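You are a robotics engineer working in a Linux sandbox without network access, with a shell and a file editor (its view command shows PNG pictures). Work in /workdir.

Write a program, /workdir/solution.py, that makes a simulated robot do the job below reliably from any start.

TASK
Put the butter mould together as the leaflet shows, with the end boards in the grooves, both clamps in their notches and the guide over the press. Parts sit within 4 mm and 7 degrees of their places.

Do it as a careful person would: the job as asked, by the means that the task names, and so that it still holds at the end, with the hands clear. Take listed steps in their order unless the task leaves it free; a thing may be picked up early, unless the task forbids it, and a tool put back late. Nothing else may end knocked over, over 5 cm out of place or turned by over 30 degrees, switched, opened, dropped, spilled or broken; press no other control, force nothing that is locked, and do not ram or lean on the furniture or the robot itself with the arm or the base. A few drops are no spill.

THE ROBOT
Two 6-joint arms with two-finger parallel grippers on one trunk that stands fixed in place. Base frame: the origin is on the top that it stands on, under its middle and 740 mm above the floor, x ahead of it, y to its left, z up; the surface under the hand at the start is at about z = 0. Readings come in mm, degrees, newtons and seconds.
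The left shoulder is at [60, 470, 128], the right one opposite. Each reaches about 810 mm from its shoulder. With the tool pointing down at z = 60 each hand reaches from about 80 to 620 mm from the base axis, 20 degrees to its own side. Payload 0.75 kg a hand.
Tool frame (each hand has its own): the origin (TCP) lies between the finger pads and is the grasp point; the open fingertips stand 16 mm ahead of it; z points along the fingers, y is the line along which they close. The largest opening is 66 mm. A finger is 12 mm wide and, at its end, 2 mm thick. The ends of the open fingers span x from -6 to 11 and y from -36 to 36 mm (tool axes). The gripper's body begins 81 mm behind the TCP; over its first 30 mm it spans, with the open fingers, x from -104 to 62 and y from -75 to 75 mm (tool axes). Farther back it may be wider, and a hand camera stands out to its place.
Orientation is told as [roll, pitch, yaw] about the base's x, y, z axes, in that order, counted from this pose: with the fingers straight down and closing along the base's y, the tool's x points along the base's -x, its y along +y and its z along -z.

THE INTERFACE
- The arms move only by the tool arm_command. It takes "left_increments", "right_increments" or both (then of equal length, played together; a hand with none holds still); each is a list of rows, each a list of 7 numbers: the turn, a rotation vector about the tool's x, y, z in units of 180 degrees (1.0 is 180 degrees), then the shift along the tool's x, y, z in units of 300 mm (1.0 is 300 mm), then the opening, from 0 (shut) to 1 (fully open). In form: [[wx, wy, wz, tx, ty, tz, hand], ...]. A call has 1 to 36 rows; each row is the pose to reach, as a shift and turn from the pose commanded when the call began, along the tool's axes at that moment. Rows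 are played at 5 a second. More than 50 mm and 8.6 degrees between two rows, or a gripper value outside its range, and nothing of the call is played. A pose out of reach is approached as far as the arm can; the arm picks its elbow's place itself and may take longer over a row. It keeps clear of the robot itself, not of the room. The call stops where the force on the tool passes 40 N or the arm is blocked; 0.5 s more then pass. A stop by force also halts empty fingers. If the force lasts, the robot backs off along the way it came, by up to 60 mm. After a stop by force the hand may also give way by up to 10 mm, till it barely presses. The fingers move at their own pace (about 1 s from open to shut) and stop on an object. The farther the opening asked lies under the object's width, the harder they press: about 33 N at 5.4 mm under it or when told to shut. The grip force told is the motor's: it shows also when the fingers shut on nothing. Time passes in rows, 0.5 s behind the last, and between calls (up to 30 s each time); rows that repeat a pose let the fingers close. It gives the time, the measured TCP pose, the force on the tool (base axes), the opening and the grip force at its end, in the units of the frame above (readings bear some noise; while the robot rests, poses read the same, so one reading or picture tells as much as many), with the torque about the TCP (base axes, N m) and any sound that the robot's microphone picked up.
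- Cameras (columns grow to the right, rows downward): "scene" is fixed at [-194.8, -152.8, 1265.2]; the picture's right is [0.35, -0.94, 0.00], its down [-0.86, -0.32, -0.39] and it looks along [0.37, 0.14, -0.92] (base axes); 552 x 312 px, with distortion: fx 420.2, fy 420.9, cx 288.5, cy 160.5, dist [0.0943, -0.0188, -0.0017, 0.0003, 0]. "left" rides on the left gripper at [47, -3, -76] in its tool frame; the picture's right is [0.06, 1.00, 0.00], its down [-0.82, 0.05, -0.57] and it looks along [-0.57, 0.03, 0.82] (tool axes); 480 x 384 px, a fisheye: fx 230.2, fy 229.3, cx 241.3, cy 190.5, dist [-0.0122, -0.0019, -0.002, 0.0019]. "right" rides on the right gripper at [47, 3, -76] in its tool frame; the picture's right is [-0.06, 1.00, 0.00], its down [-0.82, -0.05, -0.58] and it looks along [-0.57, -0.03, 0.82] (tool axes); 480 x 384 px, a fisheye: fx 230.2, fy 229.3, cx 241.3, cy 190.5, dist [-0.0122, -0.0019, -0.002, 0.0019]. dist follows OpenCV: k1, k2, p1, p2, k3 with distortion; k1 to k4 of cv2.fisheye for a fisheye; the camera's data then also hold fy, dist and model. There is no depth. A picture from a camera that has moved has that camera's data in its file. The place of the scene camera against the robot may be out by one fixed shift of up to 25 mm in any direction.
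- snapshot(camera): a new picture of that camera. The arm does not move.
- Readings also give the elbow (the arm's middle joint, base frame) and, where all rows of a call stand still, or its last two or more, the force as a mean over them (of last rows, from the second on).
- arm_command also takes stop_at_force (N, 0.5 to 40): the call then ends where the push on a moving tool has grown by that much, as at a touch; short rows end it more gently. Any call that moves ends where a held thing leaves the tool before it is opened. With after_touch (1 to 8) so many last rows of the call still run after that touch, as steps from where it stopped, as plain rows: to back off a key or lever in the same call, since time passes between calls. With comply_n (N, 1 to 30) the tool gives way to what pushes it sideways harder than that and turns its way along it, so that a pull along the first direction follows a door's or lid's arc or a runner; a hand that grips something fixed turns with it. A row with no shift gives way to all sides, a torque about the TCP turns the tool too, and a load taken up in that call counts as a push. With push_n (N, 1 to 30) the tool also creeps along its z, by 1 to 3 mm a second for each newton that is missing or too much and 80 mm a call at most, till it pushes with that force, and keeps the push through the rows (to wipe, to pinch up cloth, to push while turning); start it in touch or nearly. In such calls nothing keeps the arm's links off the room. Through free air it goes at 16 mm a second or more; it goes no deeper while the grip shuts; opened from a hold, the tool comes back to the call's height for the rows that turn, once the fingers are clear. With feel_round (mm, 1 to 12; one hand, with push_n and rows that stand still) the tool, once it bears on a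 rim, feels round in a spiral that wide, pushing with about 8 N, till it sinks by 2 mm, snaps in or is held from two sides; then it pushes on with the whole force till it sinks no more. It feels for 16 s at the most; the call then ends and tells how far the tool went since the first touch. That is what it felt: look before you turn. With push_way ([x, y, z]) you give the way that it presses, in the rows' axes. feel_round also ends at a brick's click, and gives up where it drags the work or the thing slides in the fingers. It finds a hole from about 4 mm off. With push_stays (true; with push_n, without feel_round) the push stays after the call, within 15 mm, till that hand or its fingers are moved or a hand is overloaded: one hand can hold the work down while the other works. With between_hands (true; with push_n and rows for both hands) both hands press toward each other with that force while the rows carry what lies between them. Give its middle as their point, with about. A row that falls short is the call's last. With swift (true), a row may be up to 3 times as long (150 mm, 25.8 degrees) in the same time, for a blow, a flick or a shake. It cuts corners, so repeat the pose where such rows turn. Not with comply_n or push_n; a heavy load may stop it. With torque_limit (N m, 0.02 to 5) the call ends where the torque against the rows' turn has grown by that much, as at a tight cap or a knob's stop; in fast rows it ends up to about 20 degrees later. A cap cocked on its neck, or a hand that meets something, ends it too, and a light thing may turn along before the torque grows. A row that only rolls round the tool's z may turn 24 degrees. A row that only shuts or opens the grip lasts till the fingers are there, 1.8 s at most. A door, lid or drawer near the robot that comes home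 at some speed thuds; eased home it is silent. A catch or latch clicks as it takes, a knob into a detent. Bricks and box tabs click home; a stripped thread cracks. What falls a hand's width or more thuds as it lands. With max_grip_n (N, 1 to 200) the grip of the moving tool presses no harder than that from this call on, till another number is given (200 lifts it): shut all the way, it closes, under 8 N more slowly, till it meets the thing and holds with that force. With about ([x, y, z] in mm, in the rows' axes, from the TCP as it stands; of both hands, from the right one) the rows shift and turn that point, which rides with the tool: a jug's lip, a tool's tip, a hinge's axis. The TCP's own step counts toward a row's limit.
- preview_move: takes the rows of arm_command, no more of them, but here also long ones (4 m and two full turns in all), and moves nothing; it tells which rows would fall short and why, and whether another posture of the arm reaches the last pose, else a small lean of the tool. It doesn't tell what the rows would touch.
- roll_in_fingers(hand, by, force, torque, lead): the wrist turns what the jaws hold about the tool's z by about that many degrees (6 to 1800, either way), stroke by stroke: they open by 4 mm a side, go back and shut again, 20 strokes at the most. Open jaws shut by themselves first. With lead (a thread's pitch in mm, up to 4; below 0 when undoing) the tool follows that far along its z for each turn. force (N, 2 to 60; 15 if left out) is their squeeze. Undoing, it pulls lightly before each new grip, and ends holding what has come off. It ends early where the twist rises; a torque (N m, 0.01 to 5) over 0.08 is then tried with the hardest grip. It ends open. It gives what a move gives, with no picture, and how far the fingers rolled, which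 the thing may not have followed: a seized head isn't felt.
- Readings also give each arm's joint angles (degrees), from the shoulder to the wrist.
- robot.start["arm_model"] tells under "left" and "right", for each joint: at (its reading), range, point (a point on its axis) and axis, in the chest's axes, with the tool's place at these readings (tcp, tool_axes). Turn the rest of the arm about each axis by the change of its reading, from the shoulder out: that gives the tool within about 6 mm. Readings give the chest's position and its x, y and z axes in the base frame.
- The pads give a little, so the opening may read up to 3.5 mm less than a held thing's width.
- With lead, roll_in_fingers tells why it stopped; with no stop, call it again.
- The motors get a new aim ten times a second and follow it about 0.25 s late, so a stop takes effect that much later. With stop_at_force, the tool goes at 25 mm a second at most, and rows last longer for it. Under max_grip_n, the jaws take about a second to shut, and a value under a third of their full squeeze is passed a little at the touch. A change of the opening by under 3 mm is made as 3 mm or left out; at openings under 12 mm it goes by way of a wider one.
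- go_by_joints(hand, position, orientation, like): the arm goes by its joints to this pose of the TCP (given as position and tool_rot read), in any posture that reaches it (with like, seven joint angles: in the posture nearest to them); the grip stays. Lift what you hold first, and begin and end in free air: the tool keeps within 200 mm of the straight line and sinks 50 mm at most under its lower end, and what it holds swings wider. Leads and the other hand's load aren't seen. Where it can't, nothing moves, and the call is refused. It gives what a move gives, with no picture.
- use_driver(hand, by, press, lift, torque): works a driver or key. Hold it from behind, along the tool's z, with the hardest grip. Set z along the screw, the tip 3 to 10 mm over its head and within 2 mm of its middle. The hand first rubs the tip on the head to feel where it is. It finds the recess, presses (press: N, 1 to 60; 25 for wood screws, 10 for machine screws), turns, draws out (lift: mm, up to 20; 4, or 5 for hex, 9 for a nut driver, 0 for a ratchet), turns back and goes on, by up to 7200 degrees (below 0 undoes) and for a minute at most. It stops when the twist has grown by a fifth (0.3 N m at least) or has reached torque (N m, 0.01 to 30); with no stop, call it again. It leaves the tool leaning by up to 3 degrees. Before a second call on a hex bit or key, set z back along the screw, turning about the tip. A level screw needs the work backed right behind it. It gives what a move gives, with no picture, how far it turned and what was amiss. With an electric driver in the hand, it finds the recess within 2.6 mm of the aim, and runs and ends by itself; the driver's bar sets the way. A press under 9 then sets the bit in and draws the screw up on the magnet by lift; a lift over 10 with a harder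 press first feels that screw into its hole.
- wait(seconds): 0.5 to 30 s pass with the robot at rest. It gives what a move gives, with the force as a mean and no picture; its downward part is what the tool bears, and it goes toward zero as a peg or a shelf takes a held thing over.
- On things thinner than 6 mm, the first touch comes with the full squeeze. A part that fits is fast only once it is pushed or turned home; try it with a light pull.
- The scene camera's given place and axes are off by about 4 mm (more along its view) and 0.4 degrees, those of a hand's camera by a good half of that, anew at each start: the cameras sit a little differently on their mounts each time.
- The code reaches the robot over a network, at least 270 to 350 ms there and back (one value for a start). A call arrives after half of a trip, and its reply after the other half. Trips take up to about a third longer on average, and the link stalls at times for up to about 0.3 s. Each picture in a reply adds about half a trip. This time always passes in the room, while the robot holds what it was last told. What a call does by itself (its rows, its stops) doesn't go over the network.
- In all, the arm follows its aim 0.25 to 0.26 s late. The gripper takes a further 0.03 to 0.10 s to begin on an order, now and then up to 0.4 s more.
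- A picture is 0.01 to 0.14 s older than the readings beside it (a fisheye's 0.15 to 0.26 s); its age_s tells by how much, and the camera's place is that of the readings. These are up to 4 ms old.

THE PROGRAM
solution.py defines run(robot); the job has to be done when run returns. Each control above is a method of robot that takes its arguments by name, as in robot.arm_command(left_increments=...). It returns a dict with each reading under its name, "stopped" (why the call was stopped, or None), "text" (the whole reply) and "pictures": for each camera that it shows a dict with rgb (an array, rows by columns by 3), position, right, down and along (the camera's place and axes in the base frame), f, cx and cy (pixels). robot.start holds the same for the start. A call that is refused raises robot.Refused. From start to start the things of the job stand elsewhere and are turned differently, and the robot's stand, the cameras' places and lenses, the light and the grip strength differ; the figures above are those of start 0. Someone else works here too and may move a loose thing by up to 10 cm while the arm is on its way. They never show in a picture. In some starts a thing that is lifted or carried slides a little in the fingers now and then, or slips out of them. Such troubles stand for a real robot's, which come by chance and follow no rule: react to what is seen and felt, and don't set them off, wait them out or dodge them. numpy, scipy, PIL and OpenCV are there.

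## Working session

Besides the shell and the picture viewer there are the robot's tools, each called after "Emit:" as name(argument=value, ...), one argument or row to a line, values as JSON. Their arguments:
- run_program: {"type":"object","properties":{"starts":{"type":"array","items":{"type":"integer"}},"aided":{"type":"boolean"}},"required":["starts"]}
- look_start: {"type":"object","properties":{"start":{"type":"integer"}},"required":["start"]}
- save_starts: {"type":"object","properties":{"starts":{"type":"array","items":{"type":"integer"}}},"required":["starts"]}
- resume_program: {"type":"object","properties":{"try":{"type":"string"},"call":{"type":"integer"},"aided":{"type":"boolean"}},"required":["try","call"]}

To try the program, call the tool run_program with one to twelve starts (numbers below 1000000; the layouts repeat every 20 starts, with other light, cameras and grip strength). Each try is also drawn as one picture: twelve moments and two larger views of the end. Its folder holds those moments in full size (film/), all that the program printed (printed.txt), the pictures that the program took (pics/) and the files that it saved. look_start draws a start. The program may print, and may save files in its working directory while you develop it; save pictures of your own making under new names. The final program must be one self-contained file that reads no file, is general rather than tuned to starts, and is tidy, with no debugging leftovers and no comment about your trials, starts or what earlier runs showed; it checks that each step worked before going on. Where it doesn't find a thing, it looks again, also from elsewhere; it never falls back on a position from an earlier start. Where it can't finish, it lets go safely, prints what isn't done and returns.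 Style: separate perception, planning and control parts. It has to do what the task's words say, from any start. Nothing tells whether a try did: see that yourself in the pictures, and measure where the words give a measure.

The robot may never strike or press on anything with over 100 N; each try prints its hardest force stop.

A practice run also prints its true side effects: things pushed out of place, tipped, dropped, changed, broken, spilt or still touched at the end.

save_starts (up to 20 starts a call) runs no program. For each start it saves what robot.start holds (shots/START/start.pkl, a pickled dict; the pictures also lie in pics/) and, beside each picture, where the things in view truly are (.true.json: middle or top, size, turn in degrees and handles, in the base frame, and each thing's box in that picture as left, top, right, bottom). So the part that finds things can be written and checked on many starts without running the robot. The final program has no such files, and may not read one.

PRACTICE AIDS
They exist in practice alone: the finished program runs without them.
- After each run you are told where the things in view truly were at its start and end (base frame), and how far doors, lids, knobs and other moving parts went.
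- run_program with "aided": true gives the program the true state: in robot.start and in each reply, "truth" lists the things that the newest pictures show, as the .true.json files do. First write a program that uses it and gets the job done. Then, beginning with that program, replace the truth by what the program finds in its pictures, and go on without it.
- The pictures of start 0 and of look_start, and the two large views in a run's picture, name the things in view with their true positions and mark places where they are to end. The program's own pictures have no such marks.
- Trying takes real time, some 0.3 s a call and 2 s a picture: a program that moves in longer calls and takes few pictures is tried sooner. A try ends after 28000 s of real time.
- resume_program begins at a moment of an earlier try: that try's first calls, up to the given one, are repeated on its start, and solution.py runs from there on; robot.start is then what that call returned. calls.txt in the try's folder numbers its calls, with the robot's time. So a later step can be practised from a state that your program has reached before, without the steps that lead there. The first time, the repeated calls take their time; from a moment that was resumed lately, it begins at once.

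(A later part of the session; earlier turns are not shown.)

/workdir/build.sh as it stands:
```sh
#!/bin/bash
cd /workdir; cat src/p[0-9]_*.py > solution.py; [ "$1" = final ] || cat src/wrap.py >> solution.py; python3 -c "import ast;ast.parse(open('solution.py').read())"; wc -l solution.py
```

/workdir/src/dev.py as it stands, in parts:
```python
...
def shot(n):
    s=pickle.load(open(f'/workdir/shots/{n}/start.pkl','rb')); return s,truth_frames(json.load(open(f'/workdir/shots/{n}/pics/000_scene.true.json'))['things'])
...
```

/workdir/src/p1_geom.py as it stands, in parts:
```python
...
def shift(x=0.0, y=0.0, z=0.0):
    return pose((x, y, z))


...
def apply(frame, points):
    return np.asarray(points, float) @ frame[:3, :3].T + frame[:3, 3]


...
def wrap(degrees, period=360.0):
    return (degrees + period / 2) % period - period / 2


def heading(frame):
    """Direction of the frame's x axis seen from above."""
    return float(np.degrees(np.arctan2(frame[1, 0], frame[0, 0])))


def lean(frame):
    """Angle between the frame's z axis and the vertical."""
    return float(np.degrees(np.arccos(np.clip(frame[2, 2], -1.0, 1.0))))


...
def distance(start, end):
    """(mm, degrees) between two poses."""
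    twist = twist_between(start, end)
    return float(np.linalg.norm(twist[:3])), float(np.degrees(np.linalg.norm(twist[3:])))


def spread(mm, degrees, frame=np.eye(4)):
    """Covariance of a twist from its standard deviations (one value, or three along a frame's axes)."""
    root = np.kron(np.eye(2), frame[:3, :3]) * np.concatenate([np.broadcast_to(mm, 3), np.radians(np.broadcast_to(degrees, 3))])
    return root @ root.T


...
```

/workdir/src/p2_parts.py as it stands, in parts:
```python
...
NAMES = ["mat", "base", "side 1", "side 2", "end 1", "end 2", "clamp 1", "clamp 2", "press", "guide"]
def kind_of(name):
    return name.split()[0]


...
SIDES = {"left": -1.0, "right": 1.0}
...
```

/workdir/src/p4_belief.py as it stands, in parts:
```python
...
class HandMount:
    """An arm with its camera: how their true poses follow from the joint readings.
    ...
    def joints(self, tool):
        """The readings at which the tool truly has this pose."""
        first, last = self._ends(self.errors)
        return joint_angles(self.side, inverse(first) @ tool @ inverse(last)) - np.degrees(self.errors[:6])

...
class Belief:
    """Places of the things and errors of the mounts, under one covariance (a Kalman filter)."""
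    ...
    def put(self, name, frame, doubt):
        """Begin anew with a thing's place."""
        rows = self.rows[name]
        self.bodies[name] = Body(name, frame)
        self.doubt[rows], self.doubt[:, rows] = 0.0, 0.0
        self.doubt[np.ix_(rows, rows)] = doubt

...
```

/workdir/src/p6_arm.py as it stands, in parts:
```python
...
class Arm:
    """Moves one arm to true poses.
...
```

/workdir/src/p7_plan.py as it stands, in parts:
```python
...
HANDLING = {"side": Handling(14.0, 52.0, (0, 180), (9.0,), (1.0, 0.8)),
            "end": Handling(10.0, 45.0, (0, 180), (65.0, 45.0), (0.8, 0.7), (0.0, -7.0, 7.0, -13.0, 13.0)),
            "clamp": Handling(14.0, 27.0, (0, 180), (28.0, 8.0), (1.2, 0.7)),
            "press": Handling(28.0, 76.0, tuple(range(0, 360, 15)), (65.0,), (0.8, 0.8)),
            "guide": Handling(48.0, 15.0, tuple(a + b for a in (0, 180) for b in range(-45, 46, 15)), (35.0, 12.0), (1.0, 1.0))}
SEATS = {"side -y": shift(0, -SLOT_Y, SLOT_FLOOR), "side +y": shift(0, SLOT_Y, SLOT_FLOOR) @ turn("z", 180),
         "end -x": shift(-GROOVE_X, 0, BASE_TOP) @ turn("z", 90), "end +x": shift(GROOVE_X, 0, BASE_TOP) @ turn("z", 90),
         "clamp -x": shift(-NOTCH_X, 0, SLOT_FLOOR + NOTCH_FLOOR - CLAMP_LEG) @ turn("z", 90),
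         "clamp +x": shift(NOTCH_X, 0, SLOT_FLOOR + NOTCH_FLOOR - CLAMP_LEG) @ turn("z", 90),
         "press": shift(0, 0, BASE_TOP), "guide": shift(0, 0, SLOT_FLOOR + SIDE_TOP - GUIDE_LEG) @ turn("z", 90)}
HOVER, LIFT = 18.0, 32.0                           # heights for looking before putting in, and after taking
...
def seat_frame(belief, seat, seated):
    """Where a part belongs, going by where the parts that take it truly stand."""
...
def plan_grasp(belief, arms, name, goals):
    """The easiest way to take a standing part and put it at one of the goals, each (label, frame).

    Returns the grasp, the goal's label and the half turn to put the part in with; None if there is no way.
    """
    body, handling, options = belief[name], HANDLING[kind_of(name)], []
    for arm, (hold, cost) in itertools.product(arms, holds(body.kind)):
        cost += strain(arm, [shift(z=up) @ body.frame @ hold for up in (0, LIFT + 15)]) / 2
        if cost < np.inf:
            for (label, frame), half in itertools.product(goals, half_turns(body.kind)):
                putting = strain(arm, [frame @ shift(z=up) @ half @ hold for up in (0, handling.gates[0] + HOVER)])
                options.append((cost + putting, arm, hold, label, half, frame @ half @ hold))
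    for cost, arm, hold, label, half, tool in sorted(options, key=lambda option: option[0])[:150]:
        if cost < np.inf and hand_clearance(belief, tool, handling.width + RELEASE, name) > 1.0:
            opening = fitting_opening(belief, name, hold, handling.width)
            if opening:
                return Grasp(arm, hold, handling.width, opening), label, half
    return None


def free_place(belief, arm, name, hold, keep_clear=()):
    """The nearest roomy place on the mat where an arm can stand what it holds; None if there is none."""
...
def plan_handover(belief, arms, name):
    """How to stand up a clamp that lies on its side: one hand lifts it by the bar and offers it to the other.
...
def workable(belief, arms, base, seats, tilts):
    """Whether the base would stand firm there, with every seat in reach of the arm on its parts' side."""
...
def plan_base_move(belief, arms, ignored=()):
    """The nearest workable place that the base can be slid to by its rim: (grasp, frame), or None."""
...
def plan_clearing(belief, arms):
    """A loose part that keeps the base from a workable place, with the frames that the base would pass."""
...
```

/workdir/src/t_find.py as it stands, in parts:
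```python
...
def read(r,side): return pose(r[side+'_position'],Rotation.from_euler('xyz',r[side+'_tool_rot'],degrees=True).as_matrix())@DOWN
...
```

```bash
cd /workdir/src; cat wrap.py dev.py t_plan.py t_find.py; ls ../runs; ls ../shots/0
```

```text
# ---- development wrapper
import pickle, time, traceback
_run = run
_KIND = {'butter mould base':'base','long mould side':'side','mould end board':'end','mould clamp':'clamp','butter press':'press','press guide':'guide','butter mould board':'mat'}
class _Log:
    def __init__(s, robot): s.r = robot; s.start = robot.start; s.log = [("start", {}, robot.start)]; s.Refused = robot.Refused; s.t = 0
    def __getattr__(s, k):
        def f(**kw):
            r = getattr(s.r, k)(**kw); s.log.append((k, kw, r)); s.t = r.get("time", s.t)
            if r.get("stopped") or "out of reach" in r.get("text", ""): print("   TEXT", r["text"][:400].replace("\n", " | "))
            return r
        return f
def _things(r):
    t = r.get('truth') or []
    return t['things'] if isinstance(t, dict) else t
def _truth(L, B, name):
    c = [t for t in _things(L.log[-1][2]) if _KIND.get(t['name']) == kind_of(name)]
    mat = [t for t in _things(L.start) if _KIND.get(t['name']) == 'mat']
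    if not c or not mat or name not in B.bodies: return ''
    G = shift(*mat[0]['centre'][:2]) @ turn('z', wrap(mat[0]['yaw'] + 90, 180)) @ inverse(shift(*B['mat'].frame[:2, 3]) @ turn('z', heading(B['mat'].frame)))
    p = apply(G @ B[name].frame, (0, 0, B[name].shape.high[2] / 2)); t = min(c, key=lambda t: np.linalg.norm(t['centre'] - p))
    return f"{p - t['centre']} {lean(B[name].frame):.1f}/{t['tilt']}"
def _trace(L):
    np.set_printoptions(precision=1, suppress=True, linewidth=200)
    look, follow, opening = Hands.look, Arm.follow, Arm.set_opening
    def tlook(self, arm, wanted=None):
        B = self.belief; before = inverse(B['mat'].frame) @ arm.tool; self.eyes.last.clear(); pre = (B.save(), set(self.eyes.firm), dict(self.eyes.seated), wanted, dict(self.eyes.last_told)); t0 = time.process_time()
        v = look(self, arm, wanted); L.views.append((len(L.log) - 1, B.save(), arm.width, pre)); h = ""
        for n in (wanted, self.held_by(arm)):
            if n: h += f" |{n} <{self.eyes.last.get(n)}> {_truth(L, B, n)}"
        if arm.side in B.held:
            g = inverse(self.carried(arm)); h += f" hold {g[:3,3]} {Rotation.from_matrix((g@inverse(DOWN))[:3,:3]).as_euler('xyz',degrees=True)}"
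        print(f"  #{len(L.log)-1} v{len(L.views)-1} t{L.t:.0f} {arm.side[0]} {time.process_time()-t0:.1f}s d{twist_between(before,inverse(B['mat'].frame)@arm.tool)[:3]}", " ".join(k.upper().replace(" ","") for k, x in v.items() if not x), h, flush=True)
        return v
    def tfollow(self, path, touching=False):
        follow(self, path, touching); t = twist_between(self.mount.tool(path[-1]), self.tool); r = L.log[-1][2]
        print(f"    #{len(L.log)-1} {self.side[0]} n{len(path)}{'T' if touching else ''} at{self.tool[:3,3]} miss{t[:3]}{np.degrees(t[3:])} F{np.array(r[self.side+'_wrist_force'])} w{self.width}", flush=True)
    def topen(self, o):
        opening(self, o); print(f"    #{len(L.log)-1} opening {o:.0f} -> {self.width} f{L.log[-1][2][self.side+'_gripper_force']} at{self.tool[:3,3]}")
    Hands.look, Arm.follow, Arm.set_opening = tlook, tfollow, topen
    for cls, names in ((Job, "fit_part move_base set_aside straighten review"), (Hands, "find_again slide_base take put_down hand_over"), (Insertion, "pass_gate push_home line_up")):
        for name in names.split():
            if hasattr(cls, name):
                def make(name, f, cls):
                    def g(self, *a, **k):
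                        if cls is not Insertion: print("==", name, [x for x in a if isinstance(x, str)], flush=True)
                        r = f(self, *a, **k)
                        if cls is Insertion: o = self.offsets(); print("   --", name, a, r, "off", o.mean(0), "ends", o[:2].mean(0), o[2:].mean(0), flush=True)
                        return r
                    return g
                setattr(cls, name, make(name, getattr(cls, name), cls))
def run(robot):
    L = _Log(robot); L.views = []; _trace(L)
    try:
        _run(L)
    except Exception:
        traceback.print_exc(file=__import__("sys").stdout)
    finally:
        if type(robot).__name__ != "Replay": pickle.dump((L.log, L.views), open("log.pkl", "wb"))
import sys,time,pickle,json,glob; sys.path.insert(0,'/workdir/src')
from viewer import grid,lab,pics
for _f in sorted(glob.glob('/workdir/src/p[0-9]_*.py')): exec(compile(open(_f).read(),_f,'exec'))
np.set_printoptions(linewidth=220,suppress=True,precision=2)
KIND={'butter mould base':'base','long mould side':'side','mould end board':'end','mould clamp':'clamp','butter press':'press','press guide':'guide','butter mould board':'mat'}
def truth_frames(things):
    out={}; n={}
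    for t in sorted(things,key=lambda t:abs(t['centre'][1])):
        k=KIND.get(t['name'])
        if not k: continue
        n[k]=n.get(k,0)+1; name=k+(' %d'%n[k] if k in('side','end','clamp') else '')
        yaw=t['yaw']+(90 if k in('end','clamp','guide','mat') else 0)
        F=shift(*t['centre'])@turn('z',yaw)
        if t['tilt']>45: F=F@turn('x',t['tilt'])
        out[name]=F@shift(z=-(11.5 if k=='mat' else SHAPES[k].high[2]/2))
    return out
def shot(n):
    s=pickle.load(open(f'/workdir/shots/{n}/start.pkl','rb')); return s,truth_frames(json.load(open(f'/workdir/shots/{n}/pics/000_scene.true.json'))['things'])
def overlay(cam,bodies,S=2,rgb=None,held=None):
    im=cv2.resize(np.ascontiguousarray(np.clip(cam.rgb if rgb is None else rgb,0,255)[...,::-1].astype(np.uint8)),None,fx=S,fy=S,interpolation=cv2.INTER_CUBIC)
    m=cv2.resize(cam.usable,None,fx=S,fy=S,interpolation=cv2.INTER_NEAREST); im[m==0]=im[m==0]*.75+[30,0,30]
    for b in bodies:
        o=Outline(cam,b,bodies,held=b.name==held)
        if o.count:
            o.search(cam,3)
            for p,m in zip(o.pixels,o.match()): cv2.circle(im,(int((p[0]+.5)*S),int((p[1]+.5)*S)),1,(255,0,0) if m>.5 else (0,0,255),-1)
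    return im
class Run:
        s.log,s.views=pickle.load(open(f'/workdir/runs/{path}/log.pkl','rb')); s.start=s.log[0][2]
        class R: start=s.start
        s.job=Job(R); s.B=s.job.belief; s.E=s.job.eyes
    def cam(s,v):
        i,saved,w=s.views[v][:3]; s.B.restore(saved); (name,p),=s.log[i][2]['pictures'].items()
        c=Camera(name,p); keep=s.B.save(); s.job.eyes.prepare(c,w); s.B.restore(keep); s.B.aim(c); return c
    def things(s,i):
        while 'truth' not in s.log[i][2]: i-=1
        t=s.log[i][2]['truth']; return t['things'] if isinstance(t,dict) else t
    def show(s,vs,out='/workdir/view/a.png',n=2,S=2,crop=(40,0,440,310)):
        ims=[]
        for v in vs:
            c=s.cam(v); im=overlay(c,s.B.others(),S,held=s.B.held.get(c.name,[0])[0])[crop[1]*S:crop[3]*S,crop[0]*S:crop[2]*S][::-1,::-1]; ims.append(lab(im,v))
        cv2.imwrite(out,grid(ims,n))
def pe(F): return np.r_[F[:3,3],Rotation.from_matrix(F[:3,:3]).as_euler('xyz',degrees=True)]
def sd(B,n): return np.sqrt(np.diag(B.doubt)[B.rows[n]])*[1,1,1,57.3,57.3,57.3]
exec(open('src/dev.py').read())
class Rb: pass
for n in [int(a) for a in sys.argv[1:]] or range(20):
    s,T=shot(n); t0=time.time(); r=Rb(); r.start=s
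    B=Belief({k:HandMount(k,np.eye(4)) for k in SIDES}); arms={k:Arm(r,k,B.mounts[k]) for k in SIDES}
    for k,f in T.items(): B.put(k,f,spread(1,1))
    out=''
    if not workable(B,arms,T['base'],SEATS,(0,-14,14)):
        p=plan_base_move(B,arms)
        if not p: print(n,'no base move'); continue
        g,goal=p; out+='%s%s->%s %.0fmm %.0fdeg yaw %.0f'%(g.arm.side[0],T['base'][:2,3].round(),goal[:2,3].round(),*distance(T['base'],goal),wrap(heading(goal),180)); B['base'].frame=goal
    t1=time.time(); seated={}
    for name in NAMES[2:]:
        if name not in B.bodies or lean(B[name].frame)>45: out+=' (skip)'; continue
        p=plan_grasp(B,arms.values(),name,[(k,seat_frame(B,k,seated),HANDLING[kind_of(k)].entry) for k in SEATS if kind_of(k)==kind_of(name) and k not in seated])
        if not p: out+=' NONE:'+name; break
        g,seat,half=p; f=seat_frame(B,seat,seated)@half; q=g.arm.mount.joints(shift(z=HANDLING[kind_of(name)].entry+HOVER)@f@g.hold)
        out+=' %s%s:t%.0f,o%.0f,e%.0f'%(name[0],g.arm.side[0].upper(),180-lean(g.hold),g.opening,q[2]); B[name].frame=f; seated[seat]=name
    print(n,out,'%.1f+%.1f'%(t1-t0,time.time()-t1),flush=True)
exec(open('src/dev.py').read())
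def read(r,side): return pose(r[side+'_position'],Rotation.from_euler('xyz',r[side+'_tool_rot'],degrees=True).as_matrix())@DOWN
def report(B,T):
    out=''; M=B['mat'].frame@inverse(T['mat'])
    for k in NAMES[1:]:
        if k in('side 1','side 2','end 1','end 2'): continue
        if k not in B.bodies: out+=f' {k[0]}:--'; continue
        b=B[k]; t=min((M@T[j] for j in T if kind_of(j)==b.kind),key=lambda f:np.linalg.norm(apply(f,b.shape.middle)-b.middle))
        out+=' %s:%.0f/%.0f%s'%(k[0],np.linalg.norm(apply(t,b.shape.middle)-b.middle),wrap(heading(t)-heading(b.frame),180),'L' if abs(lean(t)-lean(b.frame))>45 else '')
    return 'mat%s %.1f'%((B['mat'].frame-T['mat'])[:2,3].round(),heading(B['mat'].frame)-heading(T['mat']))+out
ims=[]
for n in [int(a) for a in sys.argv[1:]] or range(20):
    s,T=shot(n); t0=time.time()
    cams={k:Camera(k,p) for k,p in s['pictures'].items()}
    B=Belief({'scene':FixedMount(),**{k:HandMount(k,inverse(read(s,k))@cams[k].told) for k in SIDES}}); E=Eyes(None,B)
    if not E.find_mat(cams['scene']): print(n,'NO MAT'); continue
    for k in('base','press','guide','clamp 1','clamp 2'): E.find(cams['scene'],k)
    r=report(B,T); t1=time.time(); V=''
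    for k in SIDES:
        E.prepare(cams[k],66); v=E.track(cams[k]); V+=' '+k[0]+':'+','.join(j[0] if x else j[0].upper() for j,x in v.items())
    print(n,r,'|',report(B,T),V,'%.0f+%.0fs'%(t1-t0,time.time()-t1),flush=True)
    if len(sys.argv)>1:
        for k in cams: B.aim(cams[k])
        ims+=[cv2.resize(overlay(cams[k],B.others()),(640,512) if k!='scene' else (905,512),interpolation=cv2.INTER_AREA)[:,-772 if k=='scene' else 0:][:,:640] for k in('scene','left','right')]
if ims: cv2.imwrite('view/a.png',grid(ims,3))
002_start10
003_start10
004_start10
005_start10
006_start10
007_start10
008_start15
009_start1
009_start15
009_start4
pics
start.pkl
```

```bash
cd /workdir; cat > src/t_plan.py <<'EOF'
exec(open('src/dev.py').read())
class Rb: pass
for n in [int(a) for a in sys.argv[1:]] or range(20):
    s,T=shot(n); t0=time.time(); r=Rb(); r.start=s
    B=Belief({k:HandMount(k,np.eye(4),np.eye(4)) for k in SIDES}); arms={k:Arm(r,k,B.mounts[k]) for k in SIDES}
    for k,f in T.items(): B.put(k,f,spread(1,1))
    out=''
    if not workable(B,arms,T['base'],SEATS,(0,-18,18)):
        p=plan_base_move(B,arms)
        if not p:
            name,way=plan_clearing(B,arms); g,_,_=plan_grasp(B,arms.values(),name,[(None,B[name].frame)])
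            f=free_place(B,g.arm,name,g.hold,way); out+='aside %s %s->%s '%(name,B[name].frame[:2,3].round(),f[:2,3].round()); B[name].frame=f
            p=plan_base_move(B,arms)
        g,goal=p; out+='%s%s->%s %.0fmm %.0fdeg yaw %.0f'%(g.arm.side[0],T['base'][:2,3].round(),goal[:2,3].round(),*distance(T['base'],goal),wrap(heading(goal),180)); B['base'].frame=goal
    t1=time.time(); seated={}
    for name in NAMES[2:]:
        if name not in B.bodies: out+=' (skip)'; continue
        if lean(B[name].frame)>45:
            p=plan_handover(B,arms.values(),name)
            if not p: out+=' NOHANDOVER'; break
            f=free_place(B,p[2].arm,name,p[2].hold); out+=' [ho %s o%.0f %s->%s]'%(p[0].arm.side,p[0].opening,B[name].frame[:2,3].round(),f[:2,3].round()); B[name].frame=f
        p=plan_grasp(B,arms.values(),name,[(k,seat_frame(B,k,seated)) for k in SEATS if kind_of(k)==kind_of(name) and k not in seated])
        if not p: out+=' NONE:'+name; break
        g,seat,half=p; f=seat_frame(B,seat,seated)@half; q=g.arm.mount.joints(shift(z=HANDLING[kind_of(name)].gates[0]+HOVER)@f@g.hold)
        out+=' %s%s:t%.0f,x%.0f,o%.0f,e%.0f'%(name[0],g.arm.side[0].upper(),180-lean(g.hold),apply(g.hold,(0,0,16))[0],g.opening,q[2]); B[name].frame=f; seated[seat]=name
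    print(n,out,'%.1f+%.1f'%(t1-t0,time.time()-t1),flush=True)
EOF
export OMP_NUM_THREADS=1; (timeout 550 python3 src/t_plan.py 0 1 2 3 4 5 6 7 8 9 > /tmp/a.txt 2>&1 &) ; timeout 550 python3 src/t_plan.py 10 11 12 13 14 15 16 17 18 19 > /tmp/b.txt 2>&1; sleep 5; cat /tmp/a.txt /tmp/b.txt
```

```text
0 r[219.  -3.]->[243.  -3.] 24mm 10deg yaw 0 sL:t0,x0,o54,e78 sL:t0,x0,o54,e45 eR:t6,x-7,o50,e73 eR:t6,x-7,o50,e56 cR:t42,x0,o54,e95 cR:t42,x0,o54,e112 pL:t6,x0,o66,e49 gL:t6,x0,o66,e64 0.1+1.7
1 l[249.   5.]->[249.  -7.] 12mm 10deg yaw -76 sL:t0,x0,o54,e59 sL:t0,x0,o54,e63 eR:t6,x-7,o50,e80 eR:t12,x0,o50,e44 cR:t42,x0,o54,e108 NONE:clamp 2 0.1+0.9
2 l[218.   3.]->[242.   3.] 24mm 20deg yaw 15 sL:t0,x0,o54,e81 sL:t0,x0,o54,e47 eR:t6,x-7,o50,e75 eR:t12,x0,o50,e52 cR:t42,x0,o54,e82 cR:t42,x0,o54,e111 pL:t0,x0,o66,e48 gR:t6,x0,o66,e63 0.1+1.1
3 l[217.  11.]->[253. -25.] 51mm 0deg yaw -90 sL:t0,x0,o54,e60 sL:t6,x0,o54,e55 eR:t6,x-7,o50,e84 eR:t12,x0,o50,e44 NONE:clamp 1 0.1+0.5
4 l[196.  52.]->[268.  52.] 72mm 20deg yaw -10 sL:t0,x0,o54,e88 sL:t0,x0,o54,e66 eR:t12,x0,o50,e54 eR:t12,x0,o50,e38 NONE:clamp 1 0.1+0.5
5 r[198. -65.]->[258. -53.] 61mm 10deg yaw -26 sL:t0,x0,o54,e53 sL:t12,x0,o54,e38 eR:t6,x-7,o50,e79 eR:t6,x7,o50,e79 NONE:clamp 1 0.1+0.4
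6 l[199. -48.]->[259. -12.] 70mm 80deg yaw -76 sL:t0,x0,o54,e54 sL:t0,x0,o54,e60 eR:t6,x-7,o50,e80 eR:t12,x0,o50,e45 NONE:clamp 1 0.5+0.4
7 r[198.   8.]->[246. -28.] 60mm 30deg yaw 89 sL:t0,x0,o54,e60 sL:t6,x0,o54,e55 eR:t6,x-7,o50,e86 eR:t12,x0,o50,e46 cR:t42,x0,o54,e106 NONE:clamp 2 0.1+0.5
8 l[239.   3.]->[263.  15.] 27mm 10deg yaw -1 sL:t0,x0,o54,e80 sL:t0,x0,o54,e51 eR:t6,x-7,o50,e65 eR:t12,x0,o50,e52 cR:t42,x0,o54,e88 NONE:clamp 2 0.1+0.5
9 l[201. -13.]->[273. -13.] 72mm 10deg yaw 13 sL:t0,x0,o54,e72 sL:t12,x0,o54,e34 eR:t6,x-7,o50,e76 eR:t12,x0,o50,e52 NONE:clamp 1 0.1+0.7
10 l[233. -15.]->[269. -15.] 36mm 30deg yaw -8 sL:t0,x0,o54,e70 sL:t6,x0,o54,e40 eR:t6,x-7,o50,e72 eR:t12,x0,o50,e65 cR:t42,x0,o54,e98 [ho right o58 [ 317. -322.]->[292.  99.]] NONE:clamp 2 0.1+2.2
11 aside guide [396.  -2.]->[ 393. -180.] r[195. -73.]->[279. -61.] 85mm 10deg yaw -20 sL:t0,x0,o54,e47 sL:t18,x0,o54,e33 eR:t6,x-7,o50,e81 eR:t6,x-7,o50,e76 cL:t42,x0,o38,e94 cR:t42,x0,o54,e111 pL:t18,x0,o66,e45 gR:t0,x0,o59,e71 13.2+0.9
12 r[236. -74.]->[236. -62.] 12mm 10deg yaw -88 sL:t6,x0,o54,e55 sL:t6,x0,o54,e41 eR:t6,x-7,o50,e95 eR:t6,x7,o50,e61 cR:t42,x0,o38,e115 NONE:clamp 2 0.1+0.8
13 l[170.  52.]->[182.  28.] 27mm 30deg yaw -62 sL:t0,x0,o54,e83 sL:t18,x0,o54,e54 eR:t6,x7,o50,e75 eR:t12,x0,o50,e40 NONE:clamp 1 0.2+0.6
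14 r[196.  13.]->[244. -23.] 60mm 0deg yaw -90 sL:t0,x0,o54,e62 sL:t0,x0,o54,e48 eR:t6,x-7,o50,e85 eR:t12,x0,o50,e44 NONE:clamp 1 0.1+0.6
15 l[227.   9.]->[275.   9.] 48mm 0deg yaw 7 sL:t0,x0,o54,e78 sL:t0,x0,o54,e44 eR:t6,x-7,o50,e68 eR:t12,x0,o50,e46 NONE:clamp 1 0.1+0.5
16 l[244.  50.]->[268.   2.] 54mm 40deg yaw 18 sL:t0,x0,o54,e77 sL:t0,x0,o54,e40 eR:t6,x-7,o50,e73 eR:t12,x0,o50,e43 cR:t42,x0,o54,e74 [ho right o29 [ 215. -277.]->[429. 207.]] NONE:clamp 2 0.3+2.9
17  sL:t0,x0,o54,e49 sL:t6,x0,o54,e40 eR:t6,x-7,o50,e85 eR:t12,x0,o50,e48 cR:t42,x0,o54,e108 cR:t42,x0,o54,e63 pL:t12,x0,o66,e44 gR:t0,x0,o66,e65 0.0+1.2
18 l[207. 116.]->[243.  44.] 81mm 10deg yaw -2 sL:t0,x0,o54,e90 sL:t0,x0,o54,e66 eR:t6,x-7,o50,e56 eR:t12,x0,o50,e44 NONE:clamp 1 0.2+0.5
19 l[199.  -1.]->[259. -13.] 61mm 30deg yaw -81 sL:t0,x0,o54,e52 sL:t0,x0,o54,e61 eR:t6,x-7,o50,e80 eR:t12,x0,o50,e42 cR:t42,x0,o54,e107 NONE:clamp 2 0.1+0.5
```

```bash
cd /workdir; grep -n "HANDLING = " -A8 old/src_009/p7_plan.py; grep -n "RELEASE\|release" old/src_009/p[78]*.py | head -20; grep -n "def plan_grasp" -A32 old/src_009/p7_plan.py; grep -n "clamp" runs/009_start4/printed.txt | head -20 | cut -c1-250
```

```text
16:HANDLING = {"side": Handling(14.0, 52.0, (0, 180), BASE_TOP - SLOT_FLOOR, (0.8, 0.7)),
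17-            "end": Handling(10.0, 45.0, (0, 180), SLOT_FLOOR + SIDE_TOP - BASE_TOP, (0.7, 0.6)),
18-            "clamp": Handling(14.0, 29.0, (0, 180), CLAMP_LEG + SIDE_TOP - NOTCH_FLOOR, (1.2, 0.8)),
19-            "press": Handling(28.0, 76.0, tuple(range(0, 360, 15)), SLOT_FLOOR + SIDE_TOP - BASE_TOP, (0.7, 0.7)),
20-            "guide": Handling(48.0, 15.0, tuple(a + b for a in (0, 180) for b in range(-45, 46, 15)), 47.0, (1.0, 1.0))}
21-
22-SEATS = {"side -y": shift(0, -SLOT_Y, SLOT_FLOOR), "side +y": shift(0, SLOT_Y, SLOT_FLOOR) @ turn("z", 180),
23-         "end -x": shift(-GROOVE_X, 0, BASE_TOP) @ turn("z", 90), "end +x": shift(GROOVE_X, 0, BASE_TOP) @ turn("z", 90),
24-         "clamp -x": shift(-NOTCH_X, 0, SLOT_FLOOR + NOTCH_FLOOR - CLAMP_LEG) @ turn("z", 90),
110:def plan_grasp(belief, arms, name, goals):
111-    """The easiest way to take a part and put it at one of the goals, each (label, frame, entry).
112-
113-    Returns the grasp, the goal's label and the half turn to put the part in with; None if there is no way.
114-    """
115-    body, handling, options = belief[name], HANDLING[kind_of(name)], []
116-    for arm, angle, tilt in itertools.product(arms, handling.angles, range(-42, 43, 6)):
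117-        hold = pinch((0, 0, handling.tips + 4 * abs(math.sin(math.radians(tilt)))), angle, tilt)
118-        taking = strain(arm, [shift(z=up) @ body.frame @ hold for up in (0, LIFT + 15)])
119-        if taking < np.inf:
120-            for (label, frame, entry), half in itertools.product(goals, half_turns(body.kind)):
121-                putting = strain(arm, [frame @ shift(z=up) @ half @ hold for up in (0, entry + HOVER)])
122-                skew = abs(wrap(angle, 180)) / 45
123-                options.append((taking / 2 + putting + (tilt / 12) ** 2 + skew, arm, hold, label, half))
124-    for cost, arm, hold, label, half in sorted(options, key=lambda option: option[0])[:60]:
125-        opening = fitting_opening(belief, name, hold, handling.width) if cost < np.inf else None
126-        if opening:
127-            return Grasp(arm, hold, handling.width, opening), label, half
128-    return None
129-
130-
131-def workable(belief, arms, base, seats, tilts):
132-    """Whether the base would stand firm there, with every seat in reach of the arm on its parts' side."""
133-    loads = apply(inverse(belief["mat"].frame) @ base, [(x, y, 0) for x in (-68, 68) for y in (-44, 44)])
134-    if (np.abs(loads[:, :2]) > MAT_HALF).any():
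135-        return False
136-    for seat in seats:
137-        handling = HANDLING[kind_of(seat)]
138-        hover = base @ SEATS[seat] @ shift(z=handling.entry + HOVER)
139-        arm = arms["left" if kind_of(seat) in ("side", "press") else "right"]
140-        angles = (0,) if len(handling.angles) == 2 else (0, -45, 45)
141-        if not any(arm.mount.joints(hover @ pinch((0, 0, handling.tips), angle, tilt))[2] > 31
142-                   for angle in angles for tilt in tilts):
4:  #5 v0 t19 look left d[-11.    2.3  -2. ] mat SIDE1 side2 end1 end2 clamp2 clamp1 press base guide 
7:  #7 v1 t24 look left d[ 1.5  2.4 -0.4] mat SIDE1 side2 base clamp1 clamp2 guide 
10:  #9 v2 t27 look left d[-0.5 -0.5  0. ] mat SIDE1 base clamp1 guide 
21:  #21 v3 t52 look left d[-0.6 -0.3  1.3] mat side1 side2 end1 end2 clamp1 clamp2 press guide base 
24:  #23 v4 t56 look left d[0.3 0.6 0.2] mat SIDE1 base clamp1 press guide 
36:  #35 v6 t78 look left d[-0.8 -0.8  1. ] mat side1 side2 end1 clamp1 clamp2 press guide base 
47:  #44 v9 t94 look left d[-0.4 -0.1  0. ] mat side2 base clamp2 press side1 hold [ 0.4  1.1 66.2] [   0.1    0.5 -179.5]
75:  #68 v16 t134 look left d[-0.1  0.   0.2] mat SIDE1 base clamp1 clamp2 guide side2 hold [-0.2 -0.5 67.9] [-0.1 -0.5 -0.2]
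90:  #83 v20 t164 look left d[-0.4  0.1  0.5] mat SIDE1 side2 end1 end2 base clamp1 guide 
95:  #86 v21 t176 look right d[-22.9   7.7   2.1] mat SIDE2 end1 end2 base clamp1 CLAMP2 guide 
98:  #88 v22 t180 look right d[ 2.1 -2.2 -1.5] mat end1 end2 base clamp1 clamp2 
103:  #93 v23 t188 look right d[ 0.4  0.1 -0.4] mat SIDE1 SIDE2 end2 base clamp1 clamp2 press end1 hold [-1.1  2.8 59.6] [-0.9 -5.7 -0.1]
127:  #114 v28 t233 look right d[-0.7 -0.8 -0.4] mat end2 base clamp1 clamp2 SIDE2 
130:  #116 v29 t236 look right d[ 0.4  0.3 -0.6] mat end2 base CLAMP1 clamp2 
134:  #120 v30 t244 look right d[0.3 0.3 0. ] mat side1 side2 base clamp1 CLAMP2 press end2 hold [-5.6  2.5 60.6] [ -0.6 -18.1  -0. ]
150:== fit_part ['clamp 1']
152:  #136 v35 t280 look right d[ 1.7 -4.5 -0.2] mat BASE clamp1 clamp2 press guide 
153:== take ['clamp 1']
155:  #138 v36 t282 look right d[ 0.8 -0.6 -0.1] mat clamp1 clamp2 press guide 
162:  #145 v37 t294 look right d[ 0.9 -0.2  0.3] mat side2 base clamp2 press clamp1 hold [-3.   0.  43.3] [ 0.2 -6.2 -0. ]
```

```bash
cd /workdir; sed -i 's/"clamp": Handling(14.0, 27.0/"clamp": Handling(14.0, 29.0/; s/handling.width + RELEASE, name) > 1.0/handling.width + RELEASE, name) > 0.0/' src/p7_plan.py
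export OMP_NUM_THREADS=1; (timeout 550 python3 src/t_plan.py 0 1 2 3 4 5 6 7 8 9 > /tmp/a.txt 2>&1 &) ; timeout 550 python3 src/t_plan.py 10 11 12 13 14 15 16 17 18 19 > /tmp/b.txt 2>&1; sleep 2; cat /tmp/a.txt /tmp/b.txt | cut -c1-260; ./build.sh
```

```text
0 r[219.  -3.]->[243.  -3.] 24mm 10deg yaw 0 sL:t0,x0,o54,e78 sL:t0,x0,o54,e45 eR:t6,x-7,o50,e73 eR:t6,x-7,o50,e56 cR:t0,x0,o54,e68 cR:t6,x0,o54,e53 pL:t6,x0,o66,e49 gL:t6,x0,o66,e64 0.1+1.1
1 l[249.   5.]->[249.  -7.] 12mm 10deg yaw -76 sL:t0,x0,o54,e59 sL:t0,x0,o54,e63 eR:t6,x-7,o50,e80 eR:t12,x0,o50,e44 cR:t0,x0,o54,e80 cR:t12,x0,o54,e38 pL:t6,x0,o66,e53 gR:t6,x0,o66,e66 0.1+1.2
2 l[218.   3.]->[242.   3.] 24mm 20deg yaw 15 sL:t0,x0,o54,e81 sL:t0,x0,o54,e47 eR:t6,x-7,o50,e75 eR:t12,x0,o50,e52 cR:t0,x0,o54,e72 cR:t12,x0,o54,e50 pL:t0,x0,o66,e48 gR:t6,x0,o66,e63 0.1+1.1
3 l[217.  11.]->[253. -25.] 51mm 0deg yaw -90 sL:t0,x0,o54,e60 sL:t6,x0,o54,e55 eR:t6,x-7,o50,e84 eR:t12,x0,o50,e44 cR:t0,x0,o54,e87 cR:t12,x0,o54,e38 pL:t6,x0,o66,e43 gL:t6,x0,o66,e47 0.1+0.8
4 l[196.  52.]->[268.  52.] 72mm 20deg yaw -10 sL:t0,x0,o54,e88 sL:t0,x0,o54,e66 eR:t12,x0,o50,e54 eR:t12,x0,o50,e38 cR:t6,x0,o54,e46 cR:t12,x0,o54,e39 pL:t6,x0,o66,e68 gL:t12,x0,o66,e82 0.1+0.9
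5 r[198. -65.]->[258. -53.] 61mm 10deg yaw -26 sL:t0,x0,o54,e53 sL:t12,x0,o54,e38 eR:t6,x-7,o50,e79 eR:t6,x7,o50,e79 cR:t0,x0,o54,e72 cR:t0,x0,o54,e71 pL:t12,x0,o66,e41 gL:t12,x0,o66,e48 0.1+0.8
6 l[199. -48.]->[259. -12.] 70mm 80deg yaw -76 sL:t0,x0,o54,e54 sL:t0,x0,o54,e60 eR:t6,x-7,o50,e80 eR:t12,x0,o50,e45 cR:t0,x0,o54,e80 cR:t12,x0,o54,e40 pL:t6,x0,o66,e49 gR:t0,x0,o64,e58 0.4+0.8
7 r[198.   8.]->[246. -28.] 60mm 30deg yaw 89 sL:t0,x0,o54,e60 sL:t6,x0,o54,e55 eR:t6,x-7,o50,e86 eR:t12,x0,o50,e46 cR:t0,x0,o54,e89 cR:t12,x0,o54,e40 pL:t6,x0,o66,e43 gR:t6,x0,o66,e69 0.1+0.7
8 l[239.   3.]->[263.  15.] 27mm 10deg yaw -1 sL:t0,x0,o54,e80 sL:t0,x0,o54,e51 eR:t6,x-7,o50,e65 eR:t12,x0,o50,e52 cR:t0,x0,o54,e59 cR:t12,x0,o54,e51 pL:t0,x0,o66,e49 gR:t12,x0,o66,e59 0.1+0.9
9 l[201. -13.]->[273. -13.] 72mm 10deg yaw 13 sL:t0,x0,o54,e72 sL:t12,x0,o54,e34 eR:t6,x-7,o50,e76 eR:t12,x0,o50,e52 cR:t0,x0,o54,e74 cR:t12,x0,o54,e49 pL:t6,x0,o66,e44 gL:t6,x0,o66,e55 0.1+0.8
10 l[233. -15.]->[269. -15.] 36mm 30deg yaw -8 sL:t0,x0,o54,e70 sL:t6,x0,o54,e40 eR:t6,x-7,o50,e72 eR:t12,x0,o50,e65 cR:t0,x0,o54,e66 [ho right o58 [ 317. -322.]->[292.  99.]] cL:t12,x0,o54,e42 pL:t6,x0,o66,e42 gL:t0,x0,o66,e44 0.1+2.6
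11 aside guide [396.  -2.]->[ 393. -180.] r[195. -73.]->[279. -61.] 85mm 10deg yaw -20 sL:t0,x0,o54,e47 sL:t18,x0,o54,e33 eR:t6,x-7,o50,e81 eR:t6,x-7,o50,e76 cR:t0,x0,o30,e74 cR:t6,x0,o54,e75 pL:t18,x0,o66,e45 gR:t0,x0,o59,e71 13.4+0.8
12 r[236. -74.]->[236. -62.] 12mm 10deg yaw -88 sL:t6,x0,o54,e55 sL:t6,x0,o54,e41 eR:t6,x-7,o50,e95 eR:t6,x7,o50,e61 cR:t0,x0,o38,e97 cR:t0,x0,o54,e53 pL:t12,x0,o66,e41 gR:t6,x0,o66,e82 0.1+1.0
13 l[170.  52.]->[170.  40.] 12mm 40deg yaw -52 sL:t0,x0,o54,e89 sL:t24,x0,o54,e51 eR:t6,x7,o50,e71 eR:t12,x0,o50,e41 cR:t0,x0,o54,e69 cR:t12,x0,o54,e37 pL:t0,x0,o66,e71 gL:t0,x0,o66,e78 0.2+1.1
14 r[196.  13.]->[244. -23.] 60mm 0deg yaw -90 sL:t0,x0,o54,e62 sL:t0,x0,o54,e48 eR:t6,x-7,o50,e85 eR:t12,x0,o50,e44 cR:t0,x0,o54,e88 cR:t12,x0,o54,e38 pL:t6,x0,o66,e46 gR:t6,x0,o66,e68 0.1+1.0
15 l[227.   9.]->[275.   9.] 48mm 0deg yaw 7 sL:t0,x0,o54,e78 sL:t0,x0,o54,e44 eR:t6,x-7,o50,e68 eR:t12,x0,o50,e46 cR:t0,x0,o54,e64 cR:t12,x0,o54,e44 pL:t6,x0,o66,e48 gR:t6,x0,o66,e57 0.1+1.0
16 l[244.  50.]->[268.   2.] 54mm 40deg yaw 18 sL:t0,x0,o54,e77 sL:t0,x0,o54,e40 eR:t6,x-7,o50,e73 eR:t12,x0,o50,e43 cR:t0,x0,o54,e72 [ho right o29 [ 215. -277.]->[267. 152.]] cL:t6,x0,o54,e58 pL:t6,x0,o66,e51 gL:t6,x0,o66,e62 0.4+3.4
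17  sL:t0,x0,o54,e49 sL:t6,x0,o54,e40 eR:t6,x-7,o50,e85 eR:t12,x0,o50,e48 cR:t0,x0,o54,e88 cR:t12,x0,o54,e42 pL:t12,x0,o66,e44 gR:t0,x0,o66,e65 0.0+0.7
18 l[207. 116.]->[243.  44.] 81mm 10deg yaw -2 sL:t0,x0,o54,e90 sL:t0,x0,o54,e66 eR:t6,x-7,o50,e56 eR:t12,x0,o50,e44 cR:t6,x0,o54,e58 cR:t12,x0,o54,e44 pL:t0,x0,o66,e64 gL:t6,x0,o66,e78 0.1+0.7
19 l[199.  -1.]->[259. -13.] 61mm 30deg yaw -81 sL:t0,x0,o54,e52 sL:t0,x0,o54,e61 eR:t6,x-7,o50,e80 eR:t12,x0,o50,e42 cR:t0,x0,o54,e82 cR:t12,x0,o54,e36 pL:t6,x0,o66,e49 gR:t0,x0,o66,e59 0.1+0.7
2045 solution.py
```

```bash
cd /workdir; ls runs/009_start4; tail -5 runs/009_start4/printed.txt | cut -c1-300; head -5 runs/009_start4/calls.txt | cut -c1-200; ls runs/009_start4/film | head -20; ls runs/009_start4/pics | head; du -sh runs/*; df -h . | tail -1
```

```text
calls.txt
film
film.png
log.pkl
pics
printed.txt
solution.py
    #261 l n7 at[256.3  55.7 155.6] miss[-0.9  0.9 -2. ][0.2 0.3 0.1] F[ 0.8 -0.1 -5.2] w57.7
    #262 l n2 at[256.4  56.2 171.1] miss[0.2 0.5 0.5][-0.2 -0.1  0.2] F[ 0.7 -0.3 -6. ] w65.7
  #263 v66 t534 look left d[-0.7 -1.   0.6] mat side1 side2 END1 END2 clamp1 clamp2 press guide 
guide: 2.1 mm and 0.4 degrees from its seat
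    #264 l n18 at[319.7 450.2 240.2] miss[-0.3  0.2  2.2][-0.9 -0.6  0.1] F[ 4.6 -0.4  1.1] w65.7
1 4.5 s arm_command
2 9.0 s arm_command
3 9.3 s snapshot
4 19.3 s arm_command
5 19.6 s snapshot
00_0s.png
01_27s.png
02_51s.png
03_78s.png
04_106s.png
05_134s.png
06_171s.png
07_221s.png
08_283s.png
09_354s.png
10_444s.png
11_540s.png
000_left.json
000_left.png
000_right.json
000_right.png
000_scene.json
000_scene.png
004_scene.json
004_scene.png
007_left.json
007_left.png
18M	runs/002_start10
39M	runs/003_start10
53M	runs/004_start10
6.0M	runs/005_start10
6.2M	runs/006_start10
9.9M	runs/007_start10
11M	runs/008_start15
69M	runs/009_start1
60M	runs/009_start15
66M	runs/009_start4
/dev/vda        252G  1.8G   80G   3% /
```

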